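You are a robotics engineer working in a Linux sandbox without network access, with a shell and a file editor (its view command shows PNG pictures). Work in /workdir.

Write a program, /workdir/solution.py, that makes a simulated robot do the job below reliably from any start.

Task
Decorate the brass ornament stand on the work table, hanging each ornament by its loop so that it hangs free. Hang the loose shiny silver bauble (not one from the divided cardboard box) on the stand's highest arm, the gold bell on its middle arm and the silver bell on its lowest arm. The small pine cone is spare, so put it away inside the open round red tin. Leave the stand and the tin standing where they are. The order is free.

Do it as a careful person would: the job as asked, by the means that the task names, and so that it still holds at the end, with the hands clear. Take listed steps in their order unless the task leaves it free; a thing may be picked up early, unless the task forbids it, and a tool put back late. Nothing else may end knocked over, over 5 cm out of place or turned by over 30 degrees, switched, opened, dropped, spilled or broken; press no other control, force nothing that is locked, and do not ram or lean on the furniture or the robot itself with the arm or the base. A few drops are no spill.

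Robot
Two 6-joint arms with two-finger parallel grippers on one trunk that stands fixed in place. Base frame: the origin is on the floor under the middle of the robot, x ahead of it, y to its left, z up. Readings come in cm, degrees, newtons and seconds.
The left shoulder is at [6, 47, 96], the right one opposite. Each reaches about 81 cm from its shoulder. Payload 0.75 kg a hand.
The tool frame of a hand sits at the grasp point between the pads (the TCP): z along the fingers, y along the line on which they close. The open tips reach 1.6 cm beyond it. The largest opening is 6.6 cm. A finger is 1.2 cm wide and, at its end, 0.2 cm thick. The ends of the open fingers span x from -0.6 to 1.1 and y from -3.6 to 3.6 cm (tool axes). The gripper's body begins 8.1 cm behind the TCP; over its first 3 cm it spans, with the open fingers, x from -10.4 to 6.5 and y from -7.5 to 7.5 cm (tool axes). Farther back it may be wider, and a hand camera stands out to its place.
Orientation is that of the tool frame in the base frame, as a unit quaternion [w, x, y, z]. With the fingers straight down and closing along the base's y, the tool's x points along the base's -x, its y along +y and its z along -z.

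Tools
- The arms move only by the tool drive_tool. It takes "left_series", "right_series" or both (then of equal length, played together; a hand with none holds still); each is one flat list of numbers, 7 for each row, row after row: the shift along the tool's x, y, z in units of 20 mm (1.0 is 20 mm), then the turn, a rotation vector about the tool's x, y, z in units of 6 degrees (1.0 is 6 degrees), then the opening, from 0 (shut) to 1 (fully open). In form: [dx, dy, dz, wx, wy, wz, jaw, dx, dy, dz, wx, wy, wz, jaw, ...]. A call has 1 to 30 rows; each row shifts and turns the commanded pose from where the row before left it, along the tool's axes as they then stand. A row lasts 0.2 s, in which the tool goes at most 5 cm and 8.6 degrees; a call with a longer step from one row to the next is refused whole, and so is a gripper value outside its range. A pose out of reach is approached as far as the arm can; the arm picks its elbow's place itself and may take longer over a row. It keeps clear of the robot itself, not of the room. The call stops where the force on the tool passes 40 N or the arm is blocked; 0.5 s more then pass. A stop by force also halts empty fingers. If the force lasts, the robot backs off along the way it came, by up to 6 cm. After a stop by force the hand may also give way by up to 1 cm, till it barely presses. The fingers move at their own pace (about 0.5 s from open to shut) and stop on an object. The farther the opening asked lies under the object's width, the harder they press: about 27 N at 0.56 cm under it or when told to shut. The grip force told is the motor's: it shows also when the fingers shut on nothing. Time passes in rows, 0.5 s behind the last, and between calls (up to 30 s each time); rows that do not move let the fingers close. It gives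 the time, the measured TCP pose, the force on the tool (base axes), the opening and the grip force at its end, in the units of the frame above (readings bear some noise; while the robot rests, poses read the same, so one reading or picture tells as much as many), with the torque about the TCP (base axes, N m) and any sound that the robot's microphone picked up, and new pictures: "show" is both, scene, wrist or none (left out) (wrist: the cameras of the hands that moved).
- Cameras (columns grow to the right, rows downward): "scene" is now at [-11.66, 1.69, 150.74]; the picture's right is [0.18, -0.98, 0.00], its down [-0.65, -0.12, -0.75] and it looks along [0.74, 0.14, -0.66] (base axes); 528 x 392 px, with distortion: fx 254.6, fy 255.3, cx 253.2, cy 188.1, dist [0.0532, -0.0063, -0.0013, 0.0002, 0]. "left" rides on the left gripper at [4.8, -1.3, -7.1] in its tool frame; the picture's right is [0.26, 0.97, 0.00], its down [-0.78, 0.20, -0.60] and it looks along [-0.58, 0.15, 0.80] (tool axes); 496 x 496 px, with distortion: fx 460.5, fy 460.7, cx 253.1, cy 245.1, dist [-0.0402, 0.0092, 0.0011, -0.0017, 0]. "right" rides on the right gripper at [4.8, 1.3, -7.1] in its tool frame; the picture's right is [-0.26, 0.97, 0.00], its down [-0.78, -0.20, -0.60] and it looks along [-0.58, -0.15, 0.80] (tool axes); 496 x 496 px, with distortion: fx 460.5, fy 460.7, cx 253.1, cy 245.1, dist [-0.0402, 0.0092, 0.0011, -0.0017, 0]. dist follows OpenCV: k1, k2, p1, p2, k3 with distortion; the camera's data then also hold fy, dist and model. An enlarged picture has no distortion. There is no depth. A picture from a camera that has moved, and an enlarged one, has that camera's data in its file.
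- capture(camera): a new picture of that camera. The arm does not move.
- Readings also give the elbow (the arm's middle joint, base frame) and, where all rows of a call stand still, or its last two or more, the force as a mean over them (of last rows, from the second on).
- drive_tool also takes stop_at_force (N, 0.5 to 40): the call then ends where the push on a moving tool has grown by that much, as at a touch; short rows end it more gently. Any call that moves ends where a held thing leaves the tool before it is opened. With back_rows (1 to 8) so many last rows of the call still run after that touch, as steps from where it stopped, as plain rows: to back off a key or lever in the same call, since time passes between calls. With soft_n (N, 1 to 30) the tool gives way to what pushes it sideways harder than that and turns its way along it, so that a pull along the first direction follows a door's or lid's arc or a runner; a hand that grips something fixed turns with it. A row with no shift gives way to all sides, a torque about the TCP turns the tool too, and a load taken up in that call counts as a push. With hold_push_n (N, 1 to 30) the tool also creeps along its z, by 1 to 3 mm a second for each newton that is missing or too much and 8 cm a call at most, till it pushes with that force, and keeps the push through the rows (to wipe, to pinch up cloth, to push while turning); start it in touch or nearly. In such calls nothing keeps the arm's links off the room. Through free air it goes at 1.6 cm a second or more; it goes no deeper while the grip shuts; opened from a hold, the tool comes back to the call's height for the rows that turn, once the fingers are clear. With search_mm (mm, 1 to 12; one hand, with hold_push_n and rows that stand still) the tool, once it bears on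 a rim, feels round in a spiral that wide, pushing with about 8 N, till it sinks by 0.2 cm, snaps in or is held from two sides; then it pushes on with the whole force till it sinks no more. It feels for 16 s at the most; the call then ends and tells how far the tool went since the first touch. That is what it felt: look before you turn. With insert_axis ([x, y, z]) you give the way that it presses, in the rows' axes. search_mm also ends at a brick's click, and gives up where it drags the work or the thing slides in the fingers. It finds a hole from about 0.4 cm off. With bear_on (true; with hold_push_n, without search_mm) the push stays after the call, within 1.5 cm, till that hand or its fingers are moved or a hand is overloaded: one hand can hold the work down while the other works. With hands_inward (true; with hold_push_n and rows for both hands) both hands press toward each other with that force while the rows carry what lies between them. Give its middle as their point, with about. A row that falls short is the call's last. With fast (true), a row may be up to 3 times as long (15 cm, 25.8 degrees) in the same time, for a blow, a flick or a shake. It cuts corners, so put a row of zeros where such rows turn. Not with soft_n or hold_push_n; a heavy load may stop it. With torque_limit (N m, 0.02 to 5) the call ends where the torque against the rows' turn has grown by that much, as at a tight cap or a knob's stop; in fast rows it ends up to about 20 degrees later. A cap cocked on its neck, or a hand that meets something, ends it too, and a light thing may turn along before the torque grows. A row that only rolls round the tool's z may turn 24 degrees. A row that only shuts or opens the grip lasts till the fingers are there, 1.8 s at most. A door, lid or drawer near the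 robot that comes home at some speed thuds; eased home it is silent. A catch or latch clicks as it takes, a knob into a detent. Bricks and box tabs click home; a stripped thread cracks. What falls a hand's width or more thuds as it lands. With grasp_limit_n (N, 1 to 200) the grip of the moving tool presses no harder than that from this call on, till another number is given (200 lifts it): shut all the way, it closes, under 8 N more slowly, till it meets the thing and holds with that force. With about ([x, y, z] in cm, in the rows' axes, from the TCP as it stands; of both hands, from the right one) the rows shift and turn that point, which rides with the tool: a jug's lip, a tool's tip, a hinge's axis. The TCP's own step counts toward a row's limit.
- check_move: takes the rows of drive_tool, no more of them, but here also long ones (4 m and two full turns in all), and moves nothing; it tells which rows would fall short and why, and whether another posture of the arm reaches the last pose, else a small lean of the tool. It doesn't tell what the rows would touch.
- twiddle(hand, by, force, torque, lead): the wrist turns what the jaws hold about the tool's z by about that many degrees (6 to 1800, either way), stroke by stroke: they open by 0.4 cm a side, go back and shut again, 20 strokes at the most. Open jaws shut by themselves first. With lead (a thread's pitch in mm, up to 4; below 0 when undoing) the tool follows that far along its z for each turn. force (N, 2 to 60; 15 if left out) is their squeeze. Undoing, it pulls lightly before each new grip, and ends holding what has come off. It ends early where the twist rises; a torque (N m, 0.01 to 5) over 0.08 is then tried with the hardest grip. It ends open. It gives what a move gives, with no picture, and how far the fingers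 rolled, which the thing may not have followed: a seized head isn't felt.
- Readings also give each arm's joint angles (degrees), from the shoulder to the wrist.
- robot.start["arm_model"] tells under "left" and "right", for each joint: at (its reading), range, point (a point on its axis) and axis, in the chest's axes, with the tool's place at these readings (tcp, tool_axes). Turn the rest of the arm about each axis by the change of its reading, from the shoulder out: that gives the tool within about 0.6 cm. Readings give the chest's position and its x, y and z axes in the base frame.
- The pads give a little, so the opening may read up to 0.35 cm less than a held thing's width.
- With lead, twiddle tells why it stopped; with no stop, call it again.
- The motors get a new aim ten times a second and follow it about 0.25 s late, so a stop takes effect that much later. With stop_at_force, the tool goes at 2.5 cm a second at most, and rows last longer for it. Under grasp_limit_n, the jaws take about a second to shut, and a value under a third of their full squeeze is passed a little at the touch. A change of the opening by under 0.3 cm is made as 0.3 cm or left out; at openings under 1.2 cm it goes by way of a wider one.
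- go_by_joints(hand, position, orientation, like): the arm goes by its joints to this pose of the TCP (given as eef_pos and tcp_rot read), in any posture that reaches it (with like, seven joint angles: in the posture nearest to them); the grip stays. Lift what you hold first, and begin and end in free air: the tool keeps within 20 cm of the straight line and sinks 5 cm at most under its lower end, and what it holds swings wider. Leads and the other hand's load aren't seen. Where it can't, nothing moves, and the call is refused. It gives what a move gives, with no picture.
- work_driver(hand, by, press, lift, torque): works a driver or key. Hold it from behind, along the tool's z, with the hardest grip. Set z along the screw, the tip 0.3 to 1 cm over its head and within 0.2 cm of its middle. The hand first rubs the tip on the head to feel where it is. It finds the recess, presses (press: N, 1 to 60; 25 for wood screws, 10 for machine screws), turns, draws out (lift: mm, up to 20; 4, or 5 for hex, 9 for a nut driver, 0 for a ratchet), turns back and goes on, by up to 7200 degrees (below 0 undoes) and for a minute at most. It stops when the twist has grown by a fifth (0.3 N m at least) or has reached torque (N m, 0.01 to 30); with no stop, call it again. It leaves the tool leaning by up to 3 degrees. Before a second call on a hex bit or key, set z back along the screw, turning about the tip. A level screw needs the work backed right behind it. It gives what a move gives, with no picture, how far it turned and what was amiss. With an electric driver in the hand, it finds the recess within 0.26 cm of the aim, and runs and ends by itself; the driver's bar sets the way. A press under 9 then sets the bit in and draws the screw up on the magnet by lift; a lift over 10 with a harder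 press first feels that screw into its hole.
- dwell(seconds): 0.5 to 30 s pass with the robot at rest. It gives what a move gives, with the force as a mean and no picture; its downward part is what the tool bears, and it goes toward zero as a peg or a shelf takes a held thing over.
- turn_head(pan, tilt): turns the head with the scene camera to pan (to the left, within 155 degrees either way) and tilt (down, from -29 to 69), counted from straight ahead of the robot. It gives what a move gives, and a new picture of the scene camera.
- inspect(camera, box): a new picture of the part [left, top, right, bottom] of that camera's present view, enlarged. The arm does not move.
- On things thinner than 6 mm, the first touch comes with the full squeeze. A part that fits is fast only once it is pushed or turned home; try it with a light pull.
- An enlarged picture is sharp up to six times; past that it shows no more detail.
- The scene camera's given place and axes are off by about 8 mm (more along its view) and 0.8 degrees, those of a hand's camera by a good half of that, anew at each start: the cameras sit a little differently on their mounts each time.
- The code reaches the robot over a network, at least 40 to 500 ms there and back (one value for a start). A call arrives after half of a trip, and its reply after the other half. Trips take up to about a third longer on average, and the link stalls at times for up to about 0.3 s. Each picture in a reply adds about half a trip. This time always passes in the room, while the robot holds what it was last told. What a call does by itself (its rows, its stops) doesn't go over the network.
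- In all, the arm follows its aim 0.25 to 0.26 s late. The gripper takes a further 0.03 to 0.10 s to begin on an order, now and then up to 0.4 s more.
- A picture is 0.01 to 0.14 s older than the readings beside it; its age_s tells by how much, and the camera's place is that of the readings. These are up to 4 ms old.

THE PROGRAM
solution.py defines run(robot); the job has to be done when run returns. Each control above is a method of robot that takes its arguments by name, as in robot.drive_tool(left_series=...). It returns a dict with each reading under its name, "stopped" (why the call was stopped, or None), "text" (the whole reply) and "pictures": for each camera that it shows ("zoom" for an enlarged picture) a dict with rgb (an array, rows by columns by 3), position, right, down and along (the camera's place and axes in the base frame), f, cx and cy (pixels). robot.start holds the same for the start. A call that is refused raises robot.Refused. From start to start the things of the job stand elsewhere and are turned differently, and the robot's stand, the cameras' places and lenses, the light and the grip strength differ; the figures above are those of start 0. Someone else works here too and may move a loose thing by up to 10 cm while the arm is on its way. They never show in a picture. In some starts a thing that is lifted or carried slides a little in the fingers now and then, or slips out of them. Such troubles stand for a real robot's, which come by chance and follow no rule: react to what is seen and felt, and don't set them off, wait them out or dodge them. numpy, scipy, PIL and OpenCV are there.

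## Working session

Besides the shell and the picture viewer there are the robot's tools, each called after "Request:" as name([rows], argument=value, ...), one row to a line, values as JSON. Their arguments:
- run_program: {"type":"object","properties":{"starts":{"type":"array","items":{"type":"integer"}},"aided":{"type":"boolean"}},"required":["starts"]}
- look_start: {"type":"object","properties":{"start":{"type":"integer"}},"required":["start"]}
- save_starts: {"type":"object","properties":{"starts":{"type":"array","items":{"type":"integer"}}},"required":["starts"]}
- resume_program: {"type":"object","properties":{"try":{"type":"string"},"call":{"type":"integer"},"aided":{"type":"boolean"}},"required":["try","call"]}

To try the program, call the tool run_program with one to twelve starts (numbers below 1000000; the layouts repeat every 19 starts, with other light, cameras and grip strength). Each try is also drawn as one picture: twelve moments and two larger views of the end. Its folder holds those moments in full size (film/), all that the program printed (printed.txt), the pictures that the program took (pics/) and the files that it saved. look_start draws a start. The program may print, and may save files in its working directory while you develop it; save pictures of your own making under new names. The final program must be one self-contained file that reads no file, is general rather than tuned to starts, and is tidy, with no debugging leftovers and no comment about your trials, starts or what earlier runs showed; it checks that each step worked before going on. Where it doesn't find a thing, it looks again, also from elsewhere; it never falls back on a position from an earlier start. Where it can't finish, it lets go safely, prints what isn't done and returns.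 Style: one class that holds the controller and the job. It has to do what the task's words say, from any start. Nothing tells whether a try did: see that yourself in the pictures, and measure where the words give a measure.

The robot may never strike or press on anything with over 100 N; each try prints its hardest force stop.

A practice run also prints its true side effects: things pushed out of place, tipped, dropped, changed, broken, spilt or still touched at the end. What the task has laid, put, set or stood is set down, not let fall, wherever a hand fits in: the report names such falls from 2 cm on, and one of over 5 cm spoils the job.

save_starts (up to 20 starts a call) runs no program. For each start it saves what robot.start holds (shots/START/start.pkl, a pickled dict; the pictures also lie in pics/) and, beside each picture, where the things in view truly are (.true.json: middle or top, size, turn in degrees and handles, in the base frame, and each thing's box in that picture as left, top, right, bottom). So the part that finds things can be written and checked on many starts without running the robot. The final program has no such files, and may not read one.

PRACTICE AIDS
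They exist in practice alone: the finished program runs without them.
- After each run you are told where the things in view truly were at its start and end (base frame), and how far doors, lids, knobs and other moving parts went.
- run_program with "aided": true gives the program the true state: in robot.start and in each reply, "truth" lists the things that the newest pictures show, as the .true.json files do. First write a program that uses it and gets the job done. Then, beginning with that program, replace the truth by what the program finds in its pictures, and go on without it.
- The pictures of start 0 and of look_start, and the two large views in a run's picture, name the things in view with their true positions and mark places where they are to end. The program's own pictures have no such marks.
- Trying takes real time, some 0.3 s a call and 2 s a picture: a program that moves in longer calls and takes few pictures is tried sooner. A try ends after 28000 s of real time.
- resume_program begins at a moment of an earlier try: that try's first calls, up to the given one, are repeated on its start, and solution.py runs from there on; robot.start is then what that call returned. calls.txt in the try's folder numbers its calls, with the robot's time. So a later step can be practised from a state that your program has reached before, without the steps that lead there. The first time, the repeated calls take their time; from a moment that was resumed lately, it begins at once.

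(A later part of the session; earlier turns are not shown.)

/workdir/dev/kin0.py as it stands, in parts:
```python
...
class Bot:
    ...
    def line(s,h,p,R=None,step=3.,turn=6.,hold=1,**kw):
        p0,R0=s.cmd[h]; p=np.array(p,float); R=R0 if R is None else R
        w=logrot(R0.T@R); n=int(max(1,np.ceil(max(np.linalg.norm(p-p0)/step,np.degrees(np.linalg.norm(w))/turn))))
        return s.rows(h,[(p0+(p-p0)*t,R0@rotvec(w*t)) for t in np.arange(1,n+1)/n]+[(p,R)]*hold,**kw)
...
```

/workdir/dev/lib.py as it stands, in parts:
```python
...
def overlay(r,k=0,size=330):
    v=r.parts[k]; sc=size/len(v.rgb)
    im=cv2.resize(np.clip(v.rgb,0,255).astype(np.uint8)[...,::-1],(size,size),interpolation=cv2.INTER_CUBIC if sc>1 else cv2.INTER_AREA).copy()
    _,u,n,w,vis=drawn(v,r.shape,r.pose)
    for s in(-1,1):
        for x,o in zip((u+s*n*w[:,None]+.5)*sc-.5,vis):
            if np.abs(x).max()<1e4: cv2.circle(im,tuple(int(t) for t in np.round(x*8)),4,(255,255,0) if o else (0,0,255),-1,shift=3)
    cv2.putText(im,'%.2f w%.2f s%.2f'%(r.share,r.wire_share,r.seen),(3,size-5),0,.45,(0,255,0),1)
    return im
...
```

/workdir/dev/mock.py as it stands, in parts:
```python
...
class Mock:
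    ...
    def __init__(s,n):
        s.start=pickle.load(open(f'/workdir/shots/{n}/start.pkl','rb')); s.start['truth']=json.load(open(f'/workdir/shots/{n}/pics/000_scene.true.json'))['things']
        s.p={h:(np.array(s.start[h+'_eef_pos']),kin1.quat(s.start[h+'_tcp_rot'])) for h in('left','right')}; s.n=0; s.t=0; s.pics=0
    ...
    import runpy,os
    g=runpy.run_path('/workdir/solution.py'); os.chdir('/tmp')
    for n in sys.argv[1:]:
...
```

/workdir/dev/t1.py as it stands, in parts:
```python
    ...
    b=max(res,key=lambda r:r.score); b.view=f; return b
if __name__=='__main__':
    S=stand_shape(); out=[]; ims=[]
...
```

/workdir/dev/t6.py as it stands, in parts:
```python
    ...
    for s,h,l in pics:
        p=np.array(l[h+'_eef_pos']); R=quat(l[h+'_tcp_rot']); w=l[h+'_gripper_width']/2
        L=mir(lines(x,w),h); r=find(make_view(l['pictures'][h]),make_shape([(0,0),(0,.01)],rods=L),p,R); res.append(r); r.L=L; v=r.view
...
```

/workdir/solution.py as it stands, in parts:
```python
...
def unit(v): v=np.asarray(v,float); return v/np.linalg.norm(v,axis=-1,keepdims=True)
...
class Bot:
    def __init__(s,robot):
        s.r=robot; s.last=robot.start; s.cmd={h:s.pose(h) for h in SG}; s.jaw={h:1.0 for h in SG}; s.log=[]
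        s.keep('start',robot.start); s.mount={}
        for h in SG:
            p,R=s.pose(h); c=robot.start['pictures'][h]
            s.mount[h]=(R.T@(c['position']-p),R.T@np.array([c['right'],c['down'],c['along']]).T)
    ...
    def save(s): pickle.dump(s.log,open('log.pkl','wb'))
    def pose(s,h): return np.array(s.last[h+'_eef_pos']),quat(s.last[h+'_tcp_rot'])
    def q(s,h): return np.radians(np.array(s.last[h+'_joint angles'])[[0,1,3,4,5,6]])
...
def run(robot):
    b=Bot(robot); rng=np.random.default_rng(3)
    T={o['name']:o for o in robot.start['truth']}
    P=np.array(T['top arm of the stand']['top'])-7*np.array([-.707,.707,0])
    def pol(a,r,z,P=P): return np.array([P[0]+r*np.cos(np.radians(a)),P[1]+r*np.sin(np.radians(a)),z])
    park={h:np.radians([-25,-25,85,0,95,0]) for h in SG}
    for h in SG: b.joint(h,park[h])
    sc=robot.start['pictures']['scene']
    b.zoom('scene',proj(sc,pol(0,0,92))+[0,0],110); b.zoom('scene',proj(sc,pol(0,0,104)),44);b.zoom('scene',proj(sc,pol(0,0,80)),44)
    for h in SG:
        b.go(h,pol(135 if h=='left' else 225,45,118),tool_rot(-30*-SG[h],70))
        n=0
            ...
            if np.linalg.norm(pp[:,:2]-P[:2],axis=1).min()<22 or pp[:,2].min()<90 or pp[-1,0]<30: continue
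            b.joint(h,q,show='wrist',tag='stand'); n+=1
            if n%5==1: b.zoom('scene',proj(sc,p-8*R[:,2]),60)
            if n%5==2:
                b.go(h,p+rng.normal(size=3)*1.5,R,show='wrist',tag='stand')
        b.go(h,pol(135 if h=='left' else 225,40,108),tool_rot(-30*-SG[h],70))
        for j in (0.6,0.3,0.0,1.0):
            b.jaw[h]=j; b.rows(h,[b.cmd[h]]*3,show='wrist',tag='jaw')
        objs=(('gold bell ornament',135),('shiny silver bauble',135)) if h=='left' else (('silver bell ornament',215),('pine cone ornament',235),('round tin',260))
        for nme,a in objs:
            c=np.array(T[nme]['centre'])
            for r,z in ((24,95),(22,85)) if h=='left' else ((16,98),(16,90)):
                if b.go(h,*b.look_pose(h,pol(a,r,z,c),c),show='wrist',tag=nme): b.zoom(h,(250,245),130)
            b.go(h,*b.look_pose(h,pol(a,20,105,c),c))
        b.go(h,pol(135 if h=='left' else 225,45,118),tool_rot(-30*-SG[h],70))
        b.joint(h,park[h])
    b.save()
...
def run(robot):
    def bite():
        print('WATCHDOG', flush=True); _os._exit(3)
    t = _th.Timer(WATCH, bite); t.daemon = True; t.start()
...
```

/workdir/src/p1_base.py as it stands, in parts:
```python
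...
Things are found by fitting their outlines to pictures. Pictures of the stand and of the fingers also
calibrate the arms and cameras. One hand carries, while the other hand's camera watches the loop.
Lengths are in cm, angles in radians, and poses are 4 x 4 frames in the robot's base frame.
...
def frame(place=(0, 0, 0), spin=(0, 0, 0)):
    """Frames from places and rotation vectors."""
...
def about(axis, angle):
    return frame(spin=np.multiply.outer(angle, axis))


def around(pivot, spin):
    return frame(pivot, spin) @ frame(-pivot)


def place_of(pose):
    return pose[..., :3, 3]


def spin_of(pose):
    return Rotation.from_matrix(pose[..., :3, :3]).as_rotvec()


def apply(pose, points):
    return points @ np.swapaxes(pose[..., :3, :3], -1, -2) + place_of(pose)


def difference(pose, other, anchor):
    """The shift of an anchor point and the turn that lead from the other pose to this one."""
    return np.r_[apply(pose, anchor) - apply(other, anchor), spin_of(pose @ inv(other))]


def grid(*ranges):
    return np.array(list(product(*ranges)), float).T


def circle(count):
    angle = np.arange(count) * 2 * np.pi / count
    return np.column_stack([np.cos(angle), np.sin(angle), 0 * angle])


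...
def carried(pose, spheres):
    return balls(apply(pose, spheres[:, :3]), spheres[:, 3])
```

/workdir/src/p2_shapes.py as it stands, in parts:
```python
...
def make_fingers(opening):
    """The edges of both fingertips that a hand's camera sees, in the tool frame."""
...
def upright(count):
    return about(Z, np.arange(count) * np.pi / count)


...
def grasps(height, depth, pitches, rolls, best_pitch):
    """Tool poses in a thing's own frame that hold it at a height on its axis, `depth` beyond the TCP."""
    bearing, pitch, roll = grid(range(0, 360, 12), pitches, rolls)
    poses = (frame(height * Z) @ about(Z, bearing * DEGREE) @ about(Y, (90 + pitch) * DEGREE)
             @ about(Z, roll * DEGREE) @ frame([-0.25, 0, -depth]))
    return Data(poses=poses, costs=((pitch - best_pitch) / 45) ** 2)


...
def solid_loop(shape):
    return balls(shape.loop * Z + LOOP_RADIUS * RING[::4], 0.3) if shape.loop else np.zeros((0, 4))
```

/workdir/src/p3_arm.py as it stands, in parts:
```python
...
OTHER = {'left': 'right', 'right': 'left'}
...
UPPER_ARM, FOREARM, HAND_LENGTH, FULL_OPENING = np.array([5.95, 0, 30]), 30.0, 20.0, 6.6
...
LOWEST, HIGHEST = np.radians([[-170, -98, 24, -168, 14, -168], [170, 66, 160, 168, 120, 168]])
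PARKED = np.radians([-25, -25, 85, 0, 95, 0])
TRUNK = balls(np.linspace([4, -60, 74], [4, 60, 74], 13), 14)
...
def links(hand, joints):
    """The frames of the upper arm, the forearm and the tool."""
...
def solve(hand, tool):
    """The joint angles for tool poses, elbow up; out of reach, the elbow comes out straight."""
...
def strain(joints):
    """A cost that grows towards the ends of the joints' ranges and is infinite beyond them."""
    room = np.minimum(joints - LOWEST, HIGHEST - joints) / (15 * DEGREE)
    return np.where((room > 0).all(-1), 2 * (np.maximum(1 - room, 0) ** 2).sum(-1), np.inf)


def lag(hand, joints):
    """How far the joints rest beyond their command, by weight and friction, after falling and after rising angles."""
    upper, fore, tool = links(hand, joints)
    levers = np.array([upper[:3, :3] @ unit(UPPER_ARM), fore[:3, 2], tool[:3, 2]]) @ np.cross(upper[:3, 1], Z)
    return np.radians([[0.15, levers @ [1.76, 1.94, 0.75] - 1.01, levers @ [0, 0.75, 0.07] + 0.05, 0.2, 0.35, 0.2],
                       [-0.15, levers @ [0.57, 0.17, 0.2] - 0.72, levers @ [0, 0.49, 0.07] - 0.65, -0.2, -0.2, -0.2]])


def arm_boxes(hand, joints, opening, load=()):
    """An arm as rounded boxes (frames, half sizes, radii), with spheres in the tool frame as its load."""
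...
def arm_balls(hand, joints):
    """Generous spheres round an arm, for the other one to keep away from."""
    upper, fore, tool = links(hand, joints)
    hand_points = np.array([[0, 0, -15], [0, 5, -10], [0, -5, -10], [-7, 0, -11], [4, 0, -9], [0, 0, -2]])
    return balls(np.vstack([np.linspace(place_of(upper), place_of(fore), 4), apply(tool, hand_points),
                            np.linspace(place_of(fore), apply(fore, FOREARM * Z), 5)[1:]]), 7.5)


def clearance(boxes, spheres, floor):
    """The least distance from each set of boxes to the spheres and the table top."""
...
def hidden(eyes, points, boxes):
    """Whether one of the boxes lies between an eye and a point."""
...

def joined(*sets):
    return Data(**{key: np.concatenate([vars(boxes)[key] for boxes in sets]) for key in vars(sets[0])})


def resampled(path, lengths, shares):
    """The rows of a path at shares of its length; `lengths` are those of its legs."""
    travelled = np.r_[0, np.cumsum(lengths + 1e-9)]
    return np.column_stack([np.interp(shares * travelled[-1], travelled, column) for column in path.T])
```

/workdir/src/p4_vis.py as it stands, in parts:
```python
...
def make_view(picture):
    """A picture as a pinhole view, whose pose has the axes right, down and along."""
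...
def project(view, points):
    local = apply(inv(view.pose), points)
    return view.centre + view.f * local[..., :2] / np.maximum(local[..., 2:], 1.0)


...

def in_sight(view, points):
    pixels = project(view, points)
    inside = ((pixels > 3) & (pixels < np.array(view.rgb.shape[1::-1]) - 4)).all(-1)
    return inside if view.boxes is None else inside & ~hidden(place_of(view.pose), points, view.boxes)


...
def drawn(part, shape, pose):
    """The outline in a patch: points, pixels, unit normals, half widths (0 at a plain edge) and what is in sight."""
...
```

View /workdir/v/a.png

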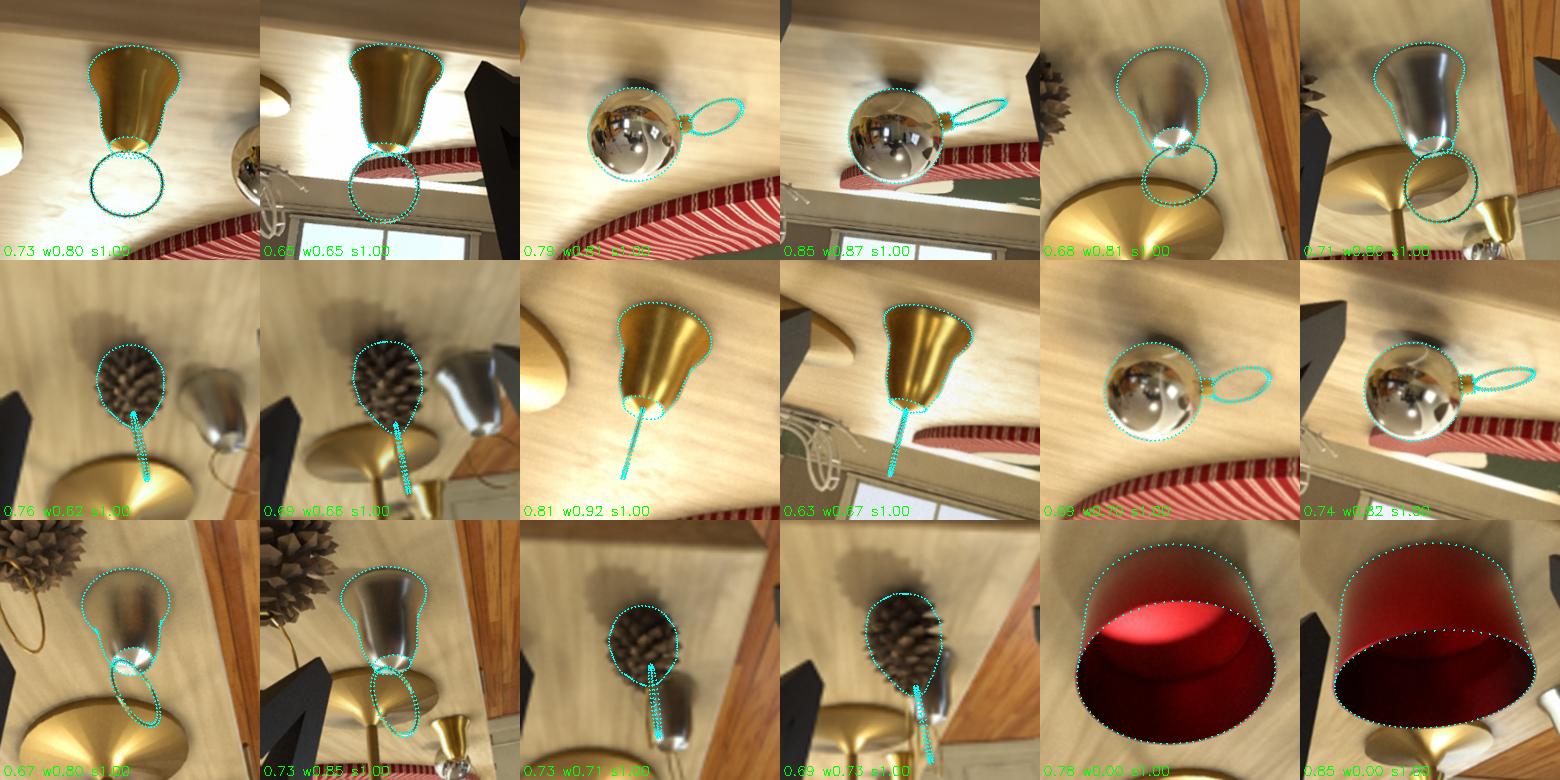

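```bash
cd /workdir/src && cat > p5_job.py <<'E'
# ---------------------------------------------------------------- the job

OFFSETS = {'left': slice(0, 6), 'right': slice(6, 12)}
MOUNTS = {'left': slice(12, 18), 'right': slice(18, 24), 'scene': slice(24, 30)}
STAND_POSE, WOBBLE = slice(30, 34), slice(34, 40)
HANG_AT, ENTRY_AT, THREAD_HEIGHT, HANG_DEPTH = 7.3, 13.3, 0.4, LOOP_RADIUS - WIRE_RADIUS - ROD_RADIUS
APPROACH, LIFT, GRIP_FORCE = 5.5, 7.0, 14
TRAVEL_PACE, CARRY_PACE, FINE_PACE = 4.0, 3.0, 0.8


def spread(shift, turn):
    """Six deviations from those of a shift (cm) and a turn (degrees)."""
    return np.r_[np.broadcast_to(shift, 3), np.broadcast_to(turn, 3) * DEGREE]


class Decorator:
    """The controller and the job. A step that fails raises RuntimeError, and the thing is tried afresh."""

    def __init__(self, robot):
        self.robot, self.reading = robot, dict(robot.start)
        self.command, self.held = dict.fromkeys(OTHER), dict.fromkeys(OTHER)
        self.jaw = dict.fromkeys(OTHER, FULL_OPENING)
        self.rising = {hand: np.zeros(6, int) for hand in OTHER}
        self.extra_lag = {hand: np.zeros((2, 6)) for hand in OTHER}
        self.mount = {hand: inv(self.read_tool(hand)) @ make_view(robot.start['pictures'][hand]).pose for hand in OTHER}
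        self.scene = make_view(robot.start['pictures']['scene'])
        joint_deviations = np.radians([1.2, 1.2, 1.5, 3, 3, 3])
        self.covariance = np.diag(np.r_[joint_deviations, joint_deviations, spread(0.45, 0.5), spread(0.45, 0.5),
                                        spread(1.0, 0.8), 0, 0, 1.0, 0, np.zeros(6)] ** 2)
        self.state = np.zeros(40)
        self.state[STAND_POSE] = 0, 0, TABLE_HEIGHT, 0
        self.stand_found = False
        self.tin, *self.ornaments = self.things = [
            Data(name=name, shape=shape, arm=arm, pose=None, grip=None, placed=False, done=False, tries=0)
            for name, shape, arm in [('tin', TIN, None), ('gold bell', BELL, 'middle'),
                                     ('silver bauble', BAUBLE, 'highest'), ('silver bell', BELL, 'lowest'),
                                     ('pine cone', CONE, None)]]

    # ------------------------------------------------------------ readings and the calibrated model

    def call(self, control, **arguments):
        try:
            reply = getattr(self.robot, control)(**arguments)
        except self.robot.Refused as refusal:
            raise RuntimeError(f'{control} was refused: {refusal}') from refusal
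        self.reading.update(reply)
        return reply

    def read_tool(self, hand):
        quaternion = np.roll(self.reading[f'{hand}_tcp_rot'], -1)
        return frame(self.reading[f'{hand}_eef_pos'], Rotation.from_quat(quaternion).as_rotvec())

    def joints(self, hand):
        return solve(hand, self.read_tool(hand))

    def opening(self, hand):
        return self.reading[f'{hand}_gripper_width']

    def true_joints(self, hand, joints=None):
        return (self.joints(hand) if joints is None else joints) + self.state[OFFSETS[hand]]

    def tool(self, hand, joints=None):
        return links(hand, self.true_joints(hand, joints))[2]

    def joints_for(self, hand, tool):
        return solve(hand, tool) - self.state[OFFSETS[hand]]

    def stand(self, state=None):
        x, y, z, yaw = (self.state if state is None else state)[STAND_POSE]
        return frame([x, y, z], yaw * Z)

    def table(self):
        return place_of(self.stand())[2]

    def obstacles(self, hand, without=None):
        spheres = [TRUNK, arm_balls(OTHER[hand], self.true_joints(OTHER[hand]))]
        if self.stand_found:
            spheres.append(carried(self.stand(), STAND.solid))
        for thing in self.things:
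            if thing.pose is not None and thing is not without:
                spheres.append(carried(thing.pose, np.vstack([thing.shape.solid, solid_loop(thing.shape)])))
        return np.vstack(spheres)

    def room(self, hand, joints, opening, spheres, load=()):
        """The clearance of an arm in each posture."""
        flat = self.true_joints(hand, joints).reshape(-1, 6)
        return np.concatenate([clearance(arm_boxes(hand, part, opening, load), spheres, self.table())
                               for part in np.array_split(flat, len(flat) // 400 + 1)]).reshape(joints.shape[:-1])

    # ------------------------------------------------------------ moving

    def jump(self, hand, joints):
        """Goes to a posture by an absolute order, after which the commanded pose is known."""
        tool = links(hand, joints)[2]
        self.command[hand] = None
        reply = self.call('go_by_joints', hand=hand, position=place_of(tool).tolist(),
                          orientation=np.roll(Rotation.from_matrix(tool[:3, :3]).as_quat(), 1).tolist(),
                          like=np.insert(np.degrees(joints), 2, 0).tolist())
        if reply['stopped']:
            raise RuntimeError(f"the {hand} arm stopped: {reply['stopped']}")
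        self.command[hand] = joints

    def legs(self, hand, path):
        """The lengths of a path's legs in cm, turns counted as the rows' limits weigh them."""
        tools = links(hand, path)[2]
        steps = inv(tools[..., :-1, :, :]) @ tools[..., 1:, :, :]
        turns = np.arccos(np.clip(np.trace(steps, axis1=-2, axis2=-1) / 2 - 1, -1, 1))
        return np.max([norm(place_of(steps), axis=-1), 32 * turns, 25 * np.abs(np.diff(path, axis=-2)).max(-1)], 0)

    def drive(self, hand, commands, **options):
        """Sends commanded postures as rows, with more rows between those that lie too far apart."""
        if self.command[hand] is None:
            self.command[hand] = self.joints(hand)
        path = np.vstack([self.command[hand], commands])
        counts = (self.legs(hand, path) / 4.4).astype(int) + 1
        path = np.vstack([path[0]] + [np.linspace(a, b, count + 1)[1:] for a, b, count in zip(path, path[1:], counts)])
        tools = links(hand, path)[2]
        steps = inv(tools[:-1]) @ tools[1:]
        rows = np.column_stack([place_of(steps) / 2, spin_of(steps) / (6 * DEGREE),
                                np.full(len(steps), self.jaw[hand] / FULL_OPENING)])
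        self.command[hand] = None
        for first in range(0, len(rows), 30):
            reply = self.call('drive_tool', **{f'{hand}_series': rows[first:first + 30].ravel().tolist()}, **options)
            if reply['stopped']:
                raise RuntimeError(f"the {hand} arm stopped: {reply['stopped']}")
        self.command[hand] = path[-1]

    def follow(self, hand, path, pace):
        """Eases along a path of postures. The command leads each joint by its lag, which is learnt from the result."""
        path = np.vstack([self.joints(hand), path])
        legs = self.legs(hand, path)
        time = np.linspace(0, 1, int(1.4 * legs.sum() / pace) + 3)
        aims = resampled(path, legs, time ** 2 * (3 - 2 * time))
        commands = []
        for index, aim in enumerate(aims):
            trend = aims[min(index + 2, len(aims) - 1)] - aims[max(index - 1, 0)]
            self.rising[hand] = np.where(np.abs(trend) > 0.05 * DEGREE, trend > 0, self.rising[hand])
            commands.append(aim - np.choose(self.rising[hand], lag(hand, aim) + self.extra_lag[hand]))
        self.drive(hand, commands + commands[-1:])
        self.extra_lag[hand][self.rising[hand], range(6)] += self.joints(hand) - aims[-1]
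        self.extra_lag[hand] = np.clip(self.extra_lag[hand], -2.5 * DEGREE, 2.5 * DEGREE)

    def settle(self, hand, tool, tolerance):
        for _ in range(3):
            if norm(place_of(self.tool(hand)) - place_of(tool)) < tolerance:
                return
            self.follow(hand, self.joints_for(hand, tool), FINE_PACE)

    def glide(self, hand, tool, pace=FINE_PACE):
        """Moves the tool along a straight line."""
        start = self.tool(hand)
        steps = np.outer(np.linspace(0, 1, 13)[1:], difference(tool, start, 0 * Z))
        path = self.joints_for(hand, frame(place_of(start) + steps[:, :3], steps[:, 3:]) @ frame(spin=spin_of(start)))
        if np.any((path < LOWEST - 6 * DEGREE) | (path > HIGHEST + 4 * DEGREE)):
            raise RuntimeError(f'the {hand} arm cannot reach that far')
        self.follow(hand, path, pace)

    def travel(self, hand, goal, margin=3.5):
        """Moves to a posture along a curve that is bent at random until it keeps clear of everything."""
        start, spheres, thing = self.joints(hand), self.obstacles(hand), self.held[hand]
        load = carried(thing.grip, np.vstack([thing.shape.solid, solid_loop(thing.shape)[::2]])) if thing else ()
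        time = np.linspace(0, 1, 44)[:, None]
        weights = np.hstack([3 * time * (1 - time) ** 2, 3 * time ** 2 * (1 - time)])
        random, best = np.random.default_rng(0), Data(bends=np.zeros((2, 6)), cost=np.inf)
        for scatter, count in [(0, 1)] + [(0.5, 30), (0.25, 30), (0.12, 30)] * 4:
            bends = best.bends + scatter * random.normal(size=(count, 2, 6))
            paths = np.clip(start + time * (goal - start) + weights @ bends,
                            np.minimum(LOWEST, start), np.maximum(HIGHEST, start))
            room = self.room(hand, paths, self.opening(hand), spheres, load)
            run = np.insert(np.cumsum(self.legs(hand, paths), 1), 0, 0, 1)
            need = np.minimum(np.minimum(room[:, :1] + 0.2 * run, room[:, -1:] + 0.2 * (run[:, -1:] - run)), margin)
            lack = ((need - room) / np.maximum(need, 1)).max(1)
            costs = 10 * np.maximum(lack - 0.1, 0) + run[:, -1] / 40
            pick = np.argmin(costs)
            if costs[pick] < best.cost:
                best = Data(bends=bends[pick], cost=costs[pick], path=paths[pick], lack=lack[pick])
            if best.lack < 0.15 and scatter < 0.2:
                break
        if best.lack > 0.5:
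            raise RuntimeError(f'the {hand} arm has no free way')
        self.follow(hand, best.path[1:], CARRY_PACE if thing else TRAVEL_PACE)

    def set_jaw(self, hand, opening):
        self.jaw[hand] = min(opening, FULL_OPENING)
        resting = self.joints(hand) if self.command[hand] is None else self.command[hand]
        self.drive(hand, [resting] * 6, grasp_limit_n=GRIP_FORCE)

    # ------------------------------------------------------------ looking and calibrating

    def camera_pose(self, view, state):
        pose = view.mount @ frame(*np.split(state[MOUNTS[view.camera]], 2)) @ frame(*np.split(state[WOBBLE], 2))
        return pose if view.camera == 'scene' else links(view.camera, view.joints + state[OFFSETS[view.camera]])[2] @ pose

    def calibrated(self, view, camera):
        view.camera, view.mount = camera, self.mount.get(camera, view.pose)
        view.joints = self.joints(camera) if camera in OTHER else None
        view.pose = self.camera_pose(view, self.state)
        view.boxes = joined(*(arm_boxes(hand, self.true_joints(hand), self.opening(hand)) for hand in OTHER))
        return view

    def look(self, hand):
        return self.calibrated(make_view(self.call('capture', camera=hand)['pictures'][hand]), hand)

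    def zoom(self, middle, width, tiles=1):
        """An enlarged view from the head, `width` cm wide at a place, put together of tiles by tiles pictures."""
        size = np.array(self.scene.rgb.shape[1::-1])
        scale = min(size[0] * tiles * norm(middle - place_of(self.scene.pose)) / (width * self.scene.f), 6)
        corner = np.clip(project(self.scene, middle) - size * tiles / scale / 2, 0, size * (1 - tiles / scale))
        whole = Data(rgb=np.zeros((size[1] * tiles, size[0] * tiles, 3), np.uint8), pose=self.scene.pose,
                     f=self.scene.f * scale, centre=(self.scene.centre - corner) * scale)
        for place in grid(range(tiles), range(tiles)).T:
            box = np.r_[corner + place * size / scale - 2, corner + (place + 1) * size / scale + 2]
            box = np.clip(box, 0, np.tile(size, 2)).round().astype(int).tolist()
            tile = make_view(self.call('inspect', camera='scene', box=box)['pictures']['zoom'])
            ratio = whole.f / tile.f
            warp = np.column_stack([ratio * np.eye(2), whole.centre - ratio * tile.centre])
            cv2.warpAffine(tile.rgb, warp, whole.rgb.shape[1::-1], whole.rgb, cv2.INTER_CUBIC, cv2.BORDER_TRANSPARENT)
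        return self.calibrated(whole, 'scene')

    def learn(self, view, found, model, wobble):
        """Corrects the calibration and the view by a fitted pose that model(state) should give (an iterated Kalman
        update). `wobble` is the error that this view has on its own. An unlikely fit is turned down."""
        def residual(state):
            expected = view.pose @ inv(self.camera_pose(view, state)) @ model(state)
            return difference(expected, found.pose, found.shape.middle)

        covariance, state = self.covariance.copy(), self.state
        covariance[WOBBLE, WOBBLE] = np.diag(wobble ** 2)
        noise = 2 * found.covariance + np.diag(spread(0.05, [0.15, 0.15, 0.5]) ** 2)
        for _ in range(3):
            error = residual(state)
            slopes = np.column_stack([residual(state + 1e-5 * step) - error for step in np.eye(len(state))]) / 1e-5
            error = error + slopes @ (self.state - state)
            weight = inv(slopes @ covariance @ slopes.T + noise)
            gain = covariance @ slopes.T @ weight
            state = self.state - gain @ error
        if error @ weight @ error > 45:
            return False
        view.pose = self.camera_pose(view, state)
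        self.state, self.covariance = state, covariance - gain @ slopes @ covariance
        self.state[WOBBLE] = self.covariance[WOBBLE] = self.covariance[:, WOBBLE] = 0
        if view.camera in OTHER:
            self.covariance[OFFSETS[view.camera], OFFSETS[view.camera]] += np.eye(6) * (0.05 * DEGREE) ** 2
        return True

    def learn_from_fingers(self, hand, view):
        tool, bare = self.tool(hand), Data(**dict(vars(view), boxes=None))
        guesses = frame(np.outer(np.arange(-1.5, 1.6, 0.25), view.pose[:3, 2])) @ tool
        found = locate([bare], make_fingers(self.opening(hand)), guesses, 1.6, 30, spread(0.8, 1.5), tool)
        return found.share > 0.65 and self.learn(
            bare, found, lambda state: links(hand, view.joints + state[OFFSETS[hand]])[2], spread(0.03, 0.1))

    def learn_from_stand(self, view, roughly=False):
        """Finds the stand in a hand's view, which may be several degrees off while the arm is known but roughly."""
        stand, along = self.stand(), view.pose[:3, 2]
        roll, depth = grid(range(-10, 11, 2), (-1.5, 0, 1.5)) if roughly else grid((-1, 0, 1), (0,))
        guesses = frame(np.outer(depth, along)) @ around(place_of(view.pose), np.outer(roll * DEGREE, along)) @ stand
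        reach, deviations = (8, spread(4, 6)) if roughly else (1.5, spread(1.5, 4))
        found = locate([view], STAND, guesses, reach, 11, deviations, stand)
        return found.share > 0.45 and found.seen > 0.25 and self.learn(view, found, self.stand, spread(0.15, 0.25))

    def viewpoints(self, hand, target, distances, spheres, margin):
        """Postures from which a hand's camera faces a target: their joints, eyes and costs."""
        distance, bearing, slope, roll = grid(distances, range(0, 360, 10), range(0, 71, 10), (-50, -25, 0, 25, 50))
        cameras = (frame(target) @ about(Z, bearing * DEGREE) @ about(Y, (90 + slope) * DEGREE)
                   @ about(Z, (90 + roll) * DEGREE) @ frame(np.outer(-distance, Z)))
        mount = self.mount[hand] @ frame(*np.split(self.state[MOUNTS[hand]], 2))
        kept, joints, costs = self.feasible(hand, [cameras @ inv(mount)], np.zeros(len(cameras)), FULL_OPENING, spheres,
                                            least=margin, margin=2 * margin)
        if not len(kept):
            raise RuntimeError(f'the {hand} hand has no place to look from')
        return Data(joints=joints[:, 0], eyes=place_of(cameras[kept]), costs=costs)

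    def calibrate(self, hand):
        """Looks at the stand from unlike postures until three views have been of use."""
        visited, useful = [], 0
        for _ in range(7):
            options = self.viewpoints(hand, apply(self.stand(), 19 * Z), (38, 44), self.obstacles(hand), 5)
            costs = options.costs + 0.3 * norm(options.joints - self.joints(hand), axis=1)
            for joints in visited:
                costs = costs + 5 * np.exp(-((options.joints - joints) ** 2).sum(1) / 1.5)
            visited.append(options.joints[np.argmin(costs)])
            self.travel(hand, visited[-1], margin=8)
            view = self.look(hand)
            self.learn_from_fingers(hand, view)
            useful += self.learn_from_stand(self.calibrated(view, hand), roughly=True)
            if useful == 3:
                return self.travel(hand, PARKED)
        raise RuntimeError(f'the {hand} hand does not see the stand')

E
cat > p7_job.py <<'E'
    # ------------------------------------------------------------ planning

    def feasible(self, hand, stages, costs, opening, spheres, load=(), least=0.3, margin=2.5):
        """Of the options, each with a tool pose in every stage, gives the indices, joints and costs of those that
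        the arm reaches without touching anything."""
        kept, joints = np.arange(len(costs)), np.zeros((len(costs), 0, 6))
        for tools in stages:
            joints = np.concatenate([joints, self.joints_for(hand, tools[kept])[:, None]], 1)
            good = np.isfinite(strain(joints[:, -1])) & (np.ptp(joints, axis=1).max(1) < 45 * DEGREE)
            kept, joints = kept[good], joints[good]
        costs = costs[kept] + strain(joints).max(1)
        order = np.argsort(costs)[:1200]
        kept, joints, costs = kept[order], joints[order], costs[order]
        if not len(kept):
            return kept, joints, costs
        room = self.room(hand, joints, opening, spheres, load).min(1)
        good = room > least
        return kept[good], joints[good], (costs + 8 * np.maximum(1 - room / margin, 0) ** 2)[good]

    def goals(self, thing):
        """The poses in which a thing may be let go, their costs, and the shifts from them to the stages on the way."""
        if not thing.arm:
            x, y, yaw = grid(np.arange(-2, 2.1), np.arange(-2, 2.1), range(0, 360, 20))
            poses = frame(place_of(self.tin.pose) + np.column_stack([x, y, 0.8 + 0 * x]), np.outer(yaw * DEGREE, Z))
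            return Data(poses=poses, costs=(x ** 2 + y ** 2) / 4, shifts=[8 * Z, 2 * Z, 0 * Z], opening=5.4)
        arm = self.stand() @ ARMS[thing.arm]
        yaw, side, lean, sway = grid(range(-40, 41, 10), (-90, 90), range(-20, 21, 10), range(-20, 21, 10))
        poses = (arm @ frame([HANG_AT, 0, 0.2 - HANG_DEPTH], (np.outer(lean, Y) + np.outer(sway, X)) * DEGREE)
                 @ about(Z, (side + yaw) * DEGREE) @ frame(-thing.shape.loop * Z))
        rise = (THREAD_HEIGHT + HANG_DEPTH - 0.2) * Z
        return Data(poses=poses, costs=(yaw / 22) ** 2 + (lean / 14) ** 2 + (sway / 16) ** 2, opening=FULL_OPENING,
                    shifts=[rise + (ENTRY_AT - HANG_AT) * arm[:3, 0], rise, 0 * Z])

    def delivery(self, hand, thing, grasps, costs, goals):
        """The cheapest pairing of a grasp with a goal, with the tool poses and joints of its stages, or None."""
        tools = (goals.poses @ grasps[:, None]).reshape(-1, 4, 4)
        stages = [frame(shift) @ tools for shift in goals.shifts] + [tools @ frame(-APPROACH * Z)]
        kept, joints, costs = self.feasible(hand, stages, np.add.outer(costs, goals.costs).ravel(), goals.opening,
                                            self.obstacles(hand, thing))
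        if not len(kept):
            return None
        best = np.argmin(costs)
        grasp, goal = divmod(kept[best], len(goals.poses))
        return Data(hand=hand, grasp=grasps[grasp], goal=goals.poses[goal], goals=goals, cost=costs[best],
                    tools=[stage[kept[best]] for stage in stages], joints=joints[best])

    def transfer(self, thing, pose, goals, hands):
        """The best way to take a thing from a pose to one of the goals, or None."""
        plans, shape = [], thing.shape
        tools = pose @ shape.grasps.poses
        stages = [tools @ frame(-APPROACH * Z), tools, frame(LIFT * Z) @ tools]
        for hand in hands:
            spheres = np.vstack([self.obstacles(hand, thing), carried(pose, solid_loop(shape) - [0, 0, 0, 0.5])])
            kept, _, costs = self.feasible(hand, stages, shape.grasps.costs, FULL_OPENING, spheres)
            order = np.argsort(costs)[:160]
            if len(order):
                plans.append(self.delivery(hand, thing, shape.grasps.poses[kept[order]], costs[order], goals))
        return min(filter(None, plans), key=lambda plan: plan.cost, default=None)

    def plan(self, thing, hands):
        """A way to the thing's goal or, failing that, a way to set it down turned so that there is one."""
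        goals = self.goals(thing)
        plan = self.transfer(thing, thing.pose, goals, hands)
        if plan:
            return plan, True
        for angle in (45, -45, 90, -90, 135, -135, 180):
            turned = around(apply(thing.pose, thing.shape.middle), angle * DEGREE * Z) @ thing.pose
            if self.transfer(thing, turned, goals, OTHER):
                plan = self.transfer(thing, thing.pose, self.resting_goal(turned), hands)
                if plan:
                    return plan, False
        raise RuntimeError('no grasp leads to its place')

    def resting_goal(self, pose):
        return Data(poses=(frame(0.3 * Z) @ pose)[None], costs=np.zeros(1), shifts=[LIFT * Z, 0 * Z],
                    opening=FULL_OPENING)

    # ------------------------------------------------------------ picking up and letting go

    def look_again(self, hand, thing, reach, guesses):
        """Corrects a resting thing's pose by a hand's camera."""
        shape, view = thing.shape, self.look(hand)
        found = locate([view], shape, guesses, reach, shape.density, self.resting_deviations(thing.pose))
        if found.share < 0.42 or found.seen < 0.35:
            raise RuntimeError(f'the {thing.name} is not where it was')
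        thing.pose = found.pose

    def resting_deviations(self, pose):
        return spread([3, 3, 0.2], [1, 1, 30]) if pose[2, 2] > 0.9 else spread([3, 3, 0.3], 10)

    def go_and_see(self, hand, thing, near):
        """Looks at a thing from close by, in a posture near the given one."""
        shape = thing.shape
        options = self.viewpoints(hand, apply(thing.pose, shape.middle), (19, 24), self.obstacles(hand), 2.5)
        self.travel(hand, options.joints[np.argmin(options.costs + 3 * norm(options.joints - near, axis=1))])
        self.look_again(hand, thing, 3, thing.pose @ upright(8) if shape is not BAUBLE else thing.pose[None])

    def holds(self, hand, thing):
        return thing.shape.widths[0] < self.opening(hand) < thing.shape.widths[1]

    def check_hold(self, hand, thing):
        if not self.holds(hand, thing):
            raise RuntimeError('it is not in the fingers')

    def pick_up(self, hand, thing, grasp):
        tool, first_pose = thing.pose @ grasp, thing.pose
        self.travel(hand, self.joints_for(hand, tool @ frame(-APPROACH * Z)))
        self.look_again(hand, thing, 1.5, thing.pose[None])
        tool = frame(difference(thing.pose, first_pose, place_of(grasp))[:3]) @ tool
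        self.glide(hand, tool @ frame(-3.5 * Z))
        self.settle(hand, tool @ frame(-3.5 * Z), 0.2)
        self.glide(hand, tool)
        self.settle(hand, tool, 0.25)
        self.set_jaw(hand, 0)
        grip = inv(self.tool(hand)) @ thing.pose
        thing.grip = frame(-apply(grip, place_of(grasp))[1] * Y) @ grip
        self.held[hand], thing.rest, thing.pose = thing, thing.pose, None
        self.check_hold(hand, thing)
        self.glide(hand, frame(LIFT * Z) @ tool, 1.5)
        self.check_hold(hand, thing)

    def let_go(self, hand, thing, opening):
        self.check_hold(hand, thing)
        tool = self.tool(hand)
        self.set_jaw(hand, opening)
        self.held[hand], thing.pose = None, tool @ thing.grip
        self.glide(hand, tool @ frame(-APPROACH * Z))

    def redelivery(self, hand, thing, goals, near=None):
        """The stages to one of the goals with the thing as it now lies in the hand, little turned from a pose."""
        if near is not None:
            turns = norm(spin_of(goals.poses @ inv(near)), axis=1) / (20 * DEGREE)
            goals = Data(**dict(vars(goals), costs=goals.costs + np.minimum(turns ** 2, 2 * turns)))
        plan = self.delivery(hand, thing, inv(thing.grip)[None], np.zeros(1), goals)
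        if not plan:
            raise RuntimeError('its place is out of reach with this grip')
        return plan

    def set_down(self, hand, thing, plan):
        self.travel(hand, plan.joints[0])
        for tool in plan.tools[:-1]:
            self.glide(hand, tool)
            self.settle(hand, tool, 0.25)
        self.let_go(hand, thing, self.opening(hand) + 1.4 if plan.goals.opening < FULL_OPENING else FULL_OPENING)

    # ------------------------------------------------------------ hanging and stowing

    def watch(self, hand, thing, plan, shun=()):
        """Takes the free hand to where its camera sees the loop and the arm of the stand past the working hand."""
        target = apply(self.stand() @ ARMS[thing.arm], np.array([9, 0, -2]))
        postures = self.true_joints(plan.hand, plan.joints)
        spheres = np.vstack([self.obstacles(hand)] + [arm_balls(plan.hand, joints) for joints in postures[::3]])
        options = self.viewpoints(hand, target, (24, 29, 35), spheres, 2.5)
        sight = target - options.eyes
        costs = (options.costs + norm(sight, axis=1) / 12 + 0.3 * norm(options.joints - self.joints(hand), axis=1)
                 + 8 * np.maximum(0.8 - np.abs(unit(sight) @ plan.goal[:3, 1]), 0) ** 2)
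        hung = [carried(other.pose, other.shape.solid) for other in self.ornaments if other.done]
        marks = np.vstack([solid_loop(thing.shape), thing.shape.solid])[:, :3]
        for tool, joints in zip(plan.tools[:2], postures):
            boxes = joined(arm_boxes(plan.hand, joints, 4), *map(cubes, hung))
            costs += 8 * hidden(options.eyes[:, None], apply(tool @ inv(plan.grasp), marks)[None], boxes).mean(1)
        for eye in shun:
            costs += 6 * np.exp(-((options.eyes - eye) ** 2).sum(1) / 150)
        self.travel(hand, options.joints[np.argmin(costs)])
        return options.eyes[np.argmin(costs)]

    def measure_grip(self, hand, thing):
        """Measures how the thing lies in the hand, from the free hand and the head; tells whether the loop was seen."""
        self.check_hold(hand, thing)
        views = [self.look(OTHER[hand])]
        if not self.learn_from_stand(views[0]):
            return False
        tool, shape = self.tool(hand), thing.shape
        expected = tool @ thing.grip
        if in_sight(self.calibrated(Data(**vars(self.scene)), 'scene'), apply(expected, shape.wires[0])).mean() > 0.4:
            views.append(self.zoom(apply(expected, shape.loop * Z), 28))
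        swing, yaw = grid(range(-30, 31, 10), (-20, 0, 20)) * DEGREE
        guesses = tool @ about(Y, swing) @ thing.grip @ about(Z, yaw)
        found = locate(views, shape, guesses, 1.5, shape.density, spread(0.8, 15), expected)
        if found.share < 0.4 or found.wire_share < 0.4:
            return False
        thing.grip = inv(tool) @ found.pose
        return True

    def crossing(self, thing, pose):
        """Where along its arm the rod's line passes the plane of the loop, and how far from the loop's middle."""
        loop = inv(self.stand() @ ARMS[thing.arm]) @ pose @ frame(thing.shape.loop * Z)
        along = place_of(loop) @ loop[:3, 1] / (loop[0, 1] + 1e-9)
        return along, norm(along * X - place_of(loop))

    def line_up(self, hand, thing, plan, eyes):
        """Brings the loop before the tip of the arm until a look shows it in line with the rod."""
        for _ in range(8):
            if not self.measure_grip(hand, thing):
                if len(eyes) > 3:
                    raise RuntimeError('the loop cannot be seen')
                eyes.append(self.watch(OTHER[hand], thing, plan, eyes))
                continue
            pose = self.tool(hand) @ thing.grip
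            plan = self.redelivery(hand, thing, self.goals(thing), pose)
            error = difference(plan.tools[0] @ thing.grip, pose, thing.shape.loop * Z)
            if norm(error[:3]) < 0.8 and norm(error[3:]) < 10 * DEGREE:
                return plan
            self.travel(hand, plan.joints[0])
            self.settle(hand, plan.tools[0], 0.3)
        raise RuntimeError('the loop does not stay in line with the arm')

    def hang(self, hand, thing, plan, eye):
        eyes = [eye]
        self.travel(hand, self.joints_for(hand, frame(1.5 * unit(plan.goals.shifts[0] * [1, 1, 0])) @ plan.tools[0]))
        for _ in range(3):
            plan = self.line_up(hand, thing, plan, eyes)
            entry, threaded = plan.tools[:2]
            self.glide(hand, entry)
            self.settle(hand, entry, 0.15)
            self.glide(hand, threaded)
            grip = thing.grip
            seen = self.measure_grip(hand, thing)
            along, off = self.crossing(thing, self.tool(hand) @ thing.grip)
            if seen and 4 < along < ROD_LENGTH - 0.5 and off < HANG_DEPTH + 0.15:
                lowered = frame(difference(plan.goal, threaded @ thing.grip, thing.shape.loop * Z)[:3]) @ threaded
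                self.glide(hand, lowered, 0.5)
                self.let_go(hand, thing, FULL_OPENING)
                thing.placed = True
                return
            self.glide(hand, entry)
        raise RuntimeError('the loop does not go onto the arm')

    def stow(self, hand, thing, plan):
        """Sets the thing down in the tin, after a last look at where the tin stands."""
        self.travel(hand, plan.joints[0])
        view = self.look(OTHER[hand])
        found = locate([view], TIN, self.tin.pose[None], 2, TIN.density, self.resting_deviations(self.tin.pose))
        self.set_down(hand, thing, plan)
        thing.placed = True

    def handle(self, thing):
        plan, final = self.plan(thing, OTHER)
        hand = plan.hand
        eye = self.watch(OTHER[hand], thing, plan) if final and thing.arm else None
        self.go_and_see(hand, thing, self.joints_for(hand, thing.pose @ plan.grasp @ frame(-APPROACH * Z)))
        plan, final = self.plan(thing, [hand])
        if final and thing.arm and eye is None:
            eye = self.watch(OTHER[hand], thing, plan)
        self.pick_up(hand, thing, plan.grasp)
        plan = self.redelivery(hand, thing, plan.goals, plan.goal)
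        if not final:
            self.set_down(hand, thing, plan)
        elif thing.arm:
            self.hang(hand, thing, plan, eye)
        else:
            self.stow(hand, thing, plan)

    def clear_away(self):
        """Puts back what a hand still holds, opens the hands and parks the arms."""
        for hand in OTHER:
            thing = self.held[hand]
            if self.command[hand] is None:
                self.jump(hand, solve(hand, frame(2 * Z) @ self.read_tool(hand)))
            if thing and self.holds(hand, thing):
                self.set_down(hand, thing, self.redelivery(hand, thing, self.resting_goal(thing.rest)))
            elif thing:
                self.held[hand] = None
                self.set_jaw(hand, FULL_OPENING)
            if np.abs(self.joints(hand) - PARKED).max() > 5 * DEGREE:
                self.travel(hand, PARKED)
            if self.jaw[hand] < FULL_OPENING:
                self.set_jaw(hand, FULL_OPENING)

    def work(self):
        for hand in OTHER:
            self.jump(hand, PARKED)
        self.scene = make_view(self.call('turn_head', pan=0, tilt=45)['pictures']['scene'])
        self.survey()
        for hand in OTHER:
            self.calibrate(hand)
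        for _ in range(12):
            self.survey()
            waiting = [thing for thing in self.ornaments if not thing.done and thing.pose is not None and thing.tries < 4]
            if not waiting:
                break
            thing = min(waiting, key=lambda each: each.tries)
            thing.tries += 1
            try:
                self.handle(thing)
            except RuntimeError as trouble:
                print(f'{thing.name}: {trouble}')
            self.clear_away()


def run(robot):
    job = Decorator(robot)
    job.work()
E
cat >> p3_arm.py <<'E'
E
python3 - <<'E'
s=open('/workdir/src/p3_arm.py').read()
s=s.replace('''def joined(*sets):''','''def cubes(spheres):
    return Data(frames=frame(spheres[:, :3]), halves=0 * spheres[:, :3], radii=spheres[:, 3])


def joined(*sets):''')
open('/workdir/src/p3_arm.py','w').write(s)
E
cat > p6_find.py <<'E'
    # ------------------------------------------------------------ finding things

    def survey(self):
        pass

E
cd /workdir; cat > dev/hooks.py <<'E'


# ======== dev only
import pickle as _pk, time as _tm, traceback as _tb, threading as _th, os as _os
_LOG = open('log.txt', 'w'); _REC = []; _N = [0]; _J = [None]; _T0 = _tm.time()
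np.set_printoptions(linewidth=200, suppress=True, precision=2)
def log(*a):
    j = _J[0]; print('%6.1f c%d' % (j.reading.get('clock', 0), j.ncall) if j else '', *a, file=_LOG, flush=True)
_NAMES={'gold bell ornament':'gold bell','silver bell ornament':'silver bell','shiny silver bauble':'silver bauble','pine cone ornament':'pine cone','round tin':'tin'}
def true_poses(truth):
    T={o['name']:o for o in truth}; out={}
    for k,n in _NAMES.items():
        if k in T:
            o=T[k]; P=frame(o['centre'],np.radians(o['yaw'])*Z)@about(X,np.radians(o['tilt']))
            out[n]=P@frame(-Z*(2.3 if 'bauble' in k else o['size'][2]/2))
    if 'top arm of the stand' in T:
        o=T['top arm of the stand']; a=np.radians(o['yaw']-90); out['stand']=frame(o['top'],a*Z)@frame([-7,0,-33.2])
    return out
def overlay(r,k=0,size=330):
    v=r.parts[k]; sc=size/len(v.rgb)
    im=cv2.resize(np.clip(v.rgb,0,255).astype(np.uint8)[...,::-1],(size,size),interpolation=cv2.INTER_CUBIC if sc>1 else cv2.INTER_AREA).copy()
    _,u,n,w,vis=drawn(v,r.shape,r.pose)
    for x,o in list(zip((u+.5)*sc-.5,vis))[::2]:
        if np.abs(x).max()<1e4: cv2.circle(im,tuple(int(t) for t in np.round(x*8)),6,(255,255,0) if o else (0,0,255),-1,shift=3)
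    cv2.putText(im,'%.2f w%.2f s%.2f'%(r.share,r.wire_share,r.seen),(3,size-5),0,.45,(0,255,0),1)
    return im
_locate = locate
def locate(views, shape, *a, **k):
    import sys
    who = sys._getframe(1).f_code.co_name
    poses = [v.pose.copy() for v in views]
    r = _locate(views, shape, *a, **k)
    if who in _QUIET or not _J[0]: return r
    _N[0] += 1
    for i in range(len(views)):
        im = overlay(r, i); cv2.putText(im, '%d %s c%d' % (_N[0], who, _J[0].ncall), (3, 14), 0, .45, (0, 255, 0), 1); cv2.imwrite('o%03d_%d_%s.jpg' % (_N[0], i, who), im)
    e = a[4] if len(a) > 4 else a[0][0]
    log('  locate', _N[0], who, 'share %.2f wire %.2f seen %.2f' % (r.share, r.wire_share, r.seen), 'n', len(views), 'd', difference(r.pose, e, shape.middle) * [1, 1, 1, 57.3, 57.3, 57.3])
    if who not in ('learn_from_fingers',):
        _REC.append(dict(kind='locate', n=_N[0], who=who, views=[Data(**dict(vars(v), rgb=cv2.imencode('.png', v.rgb)[1])) for v in views], shape=[n for n in ('STAND','BELL','BAUBLE','CONE','TIN') if globals()[n] is shape], args=a, pose=r.pose, truth=dict(_J[0].truth)))
    return r
_QUIET = ('search',)
def _wrap(name, after=None, before=None):
    f = getattr(Decorator, name)
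    def g(self, *a, **k):
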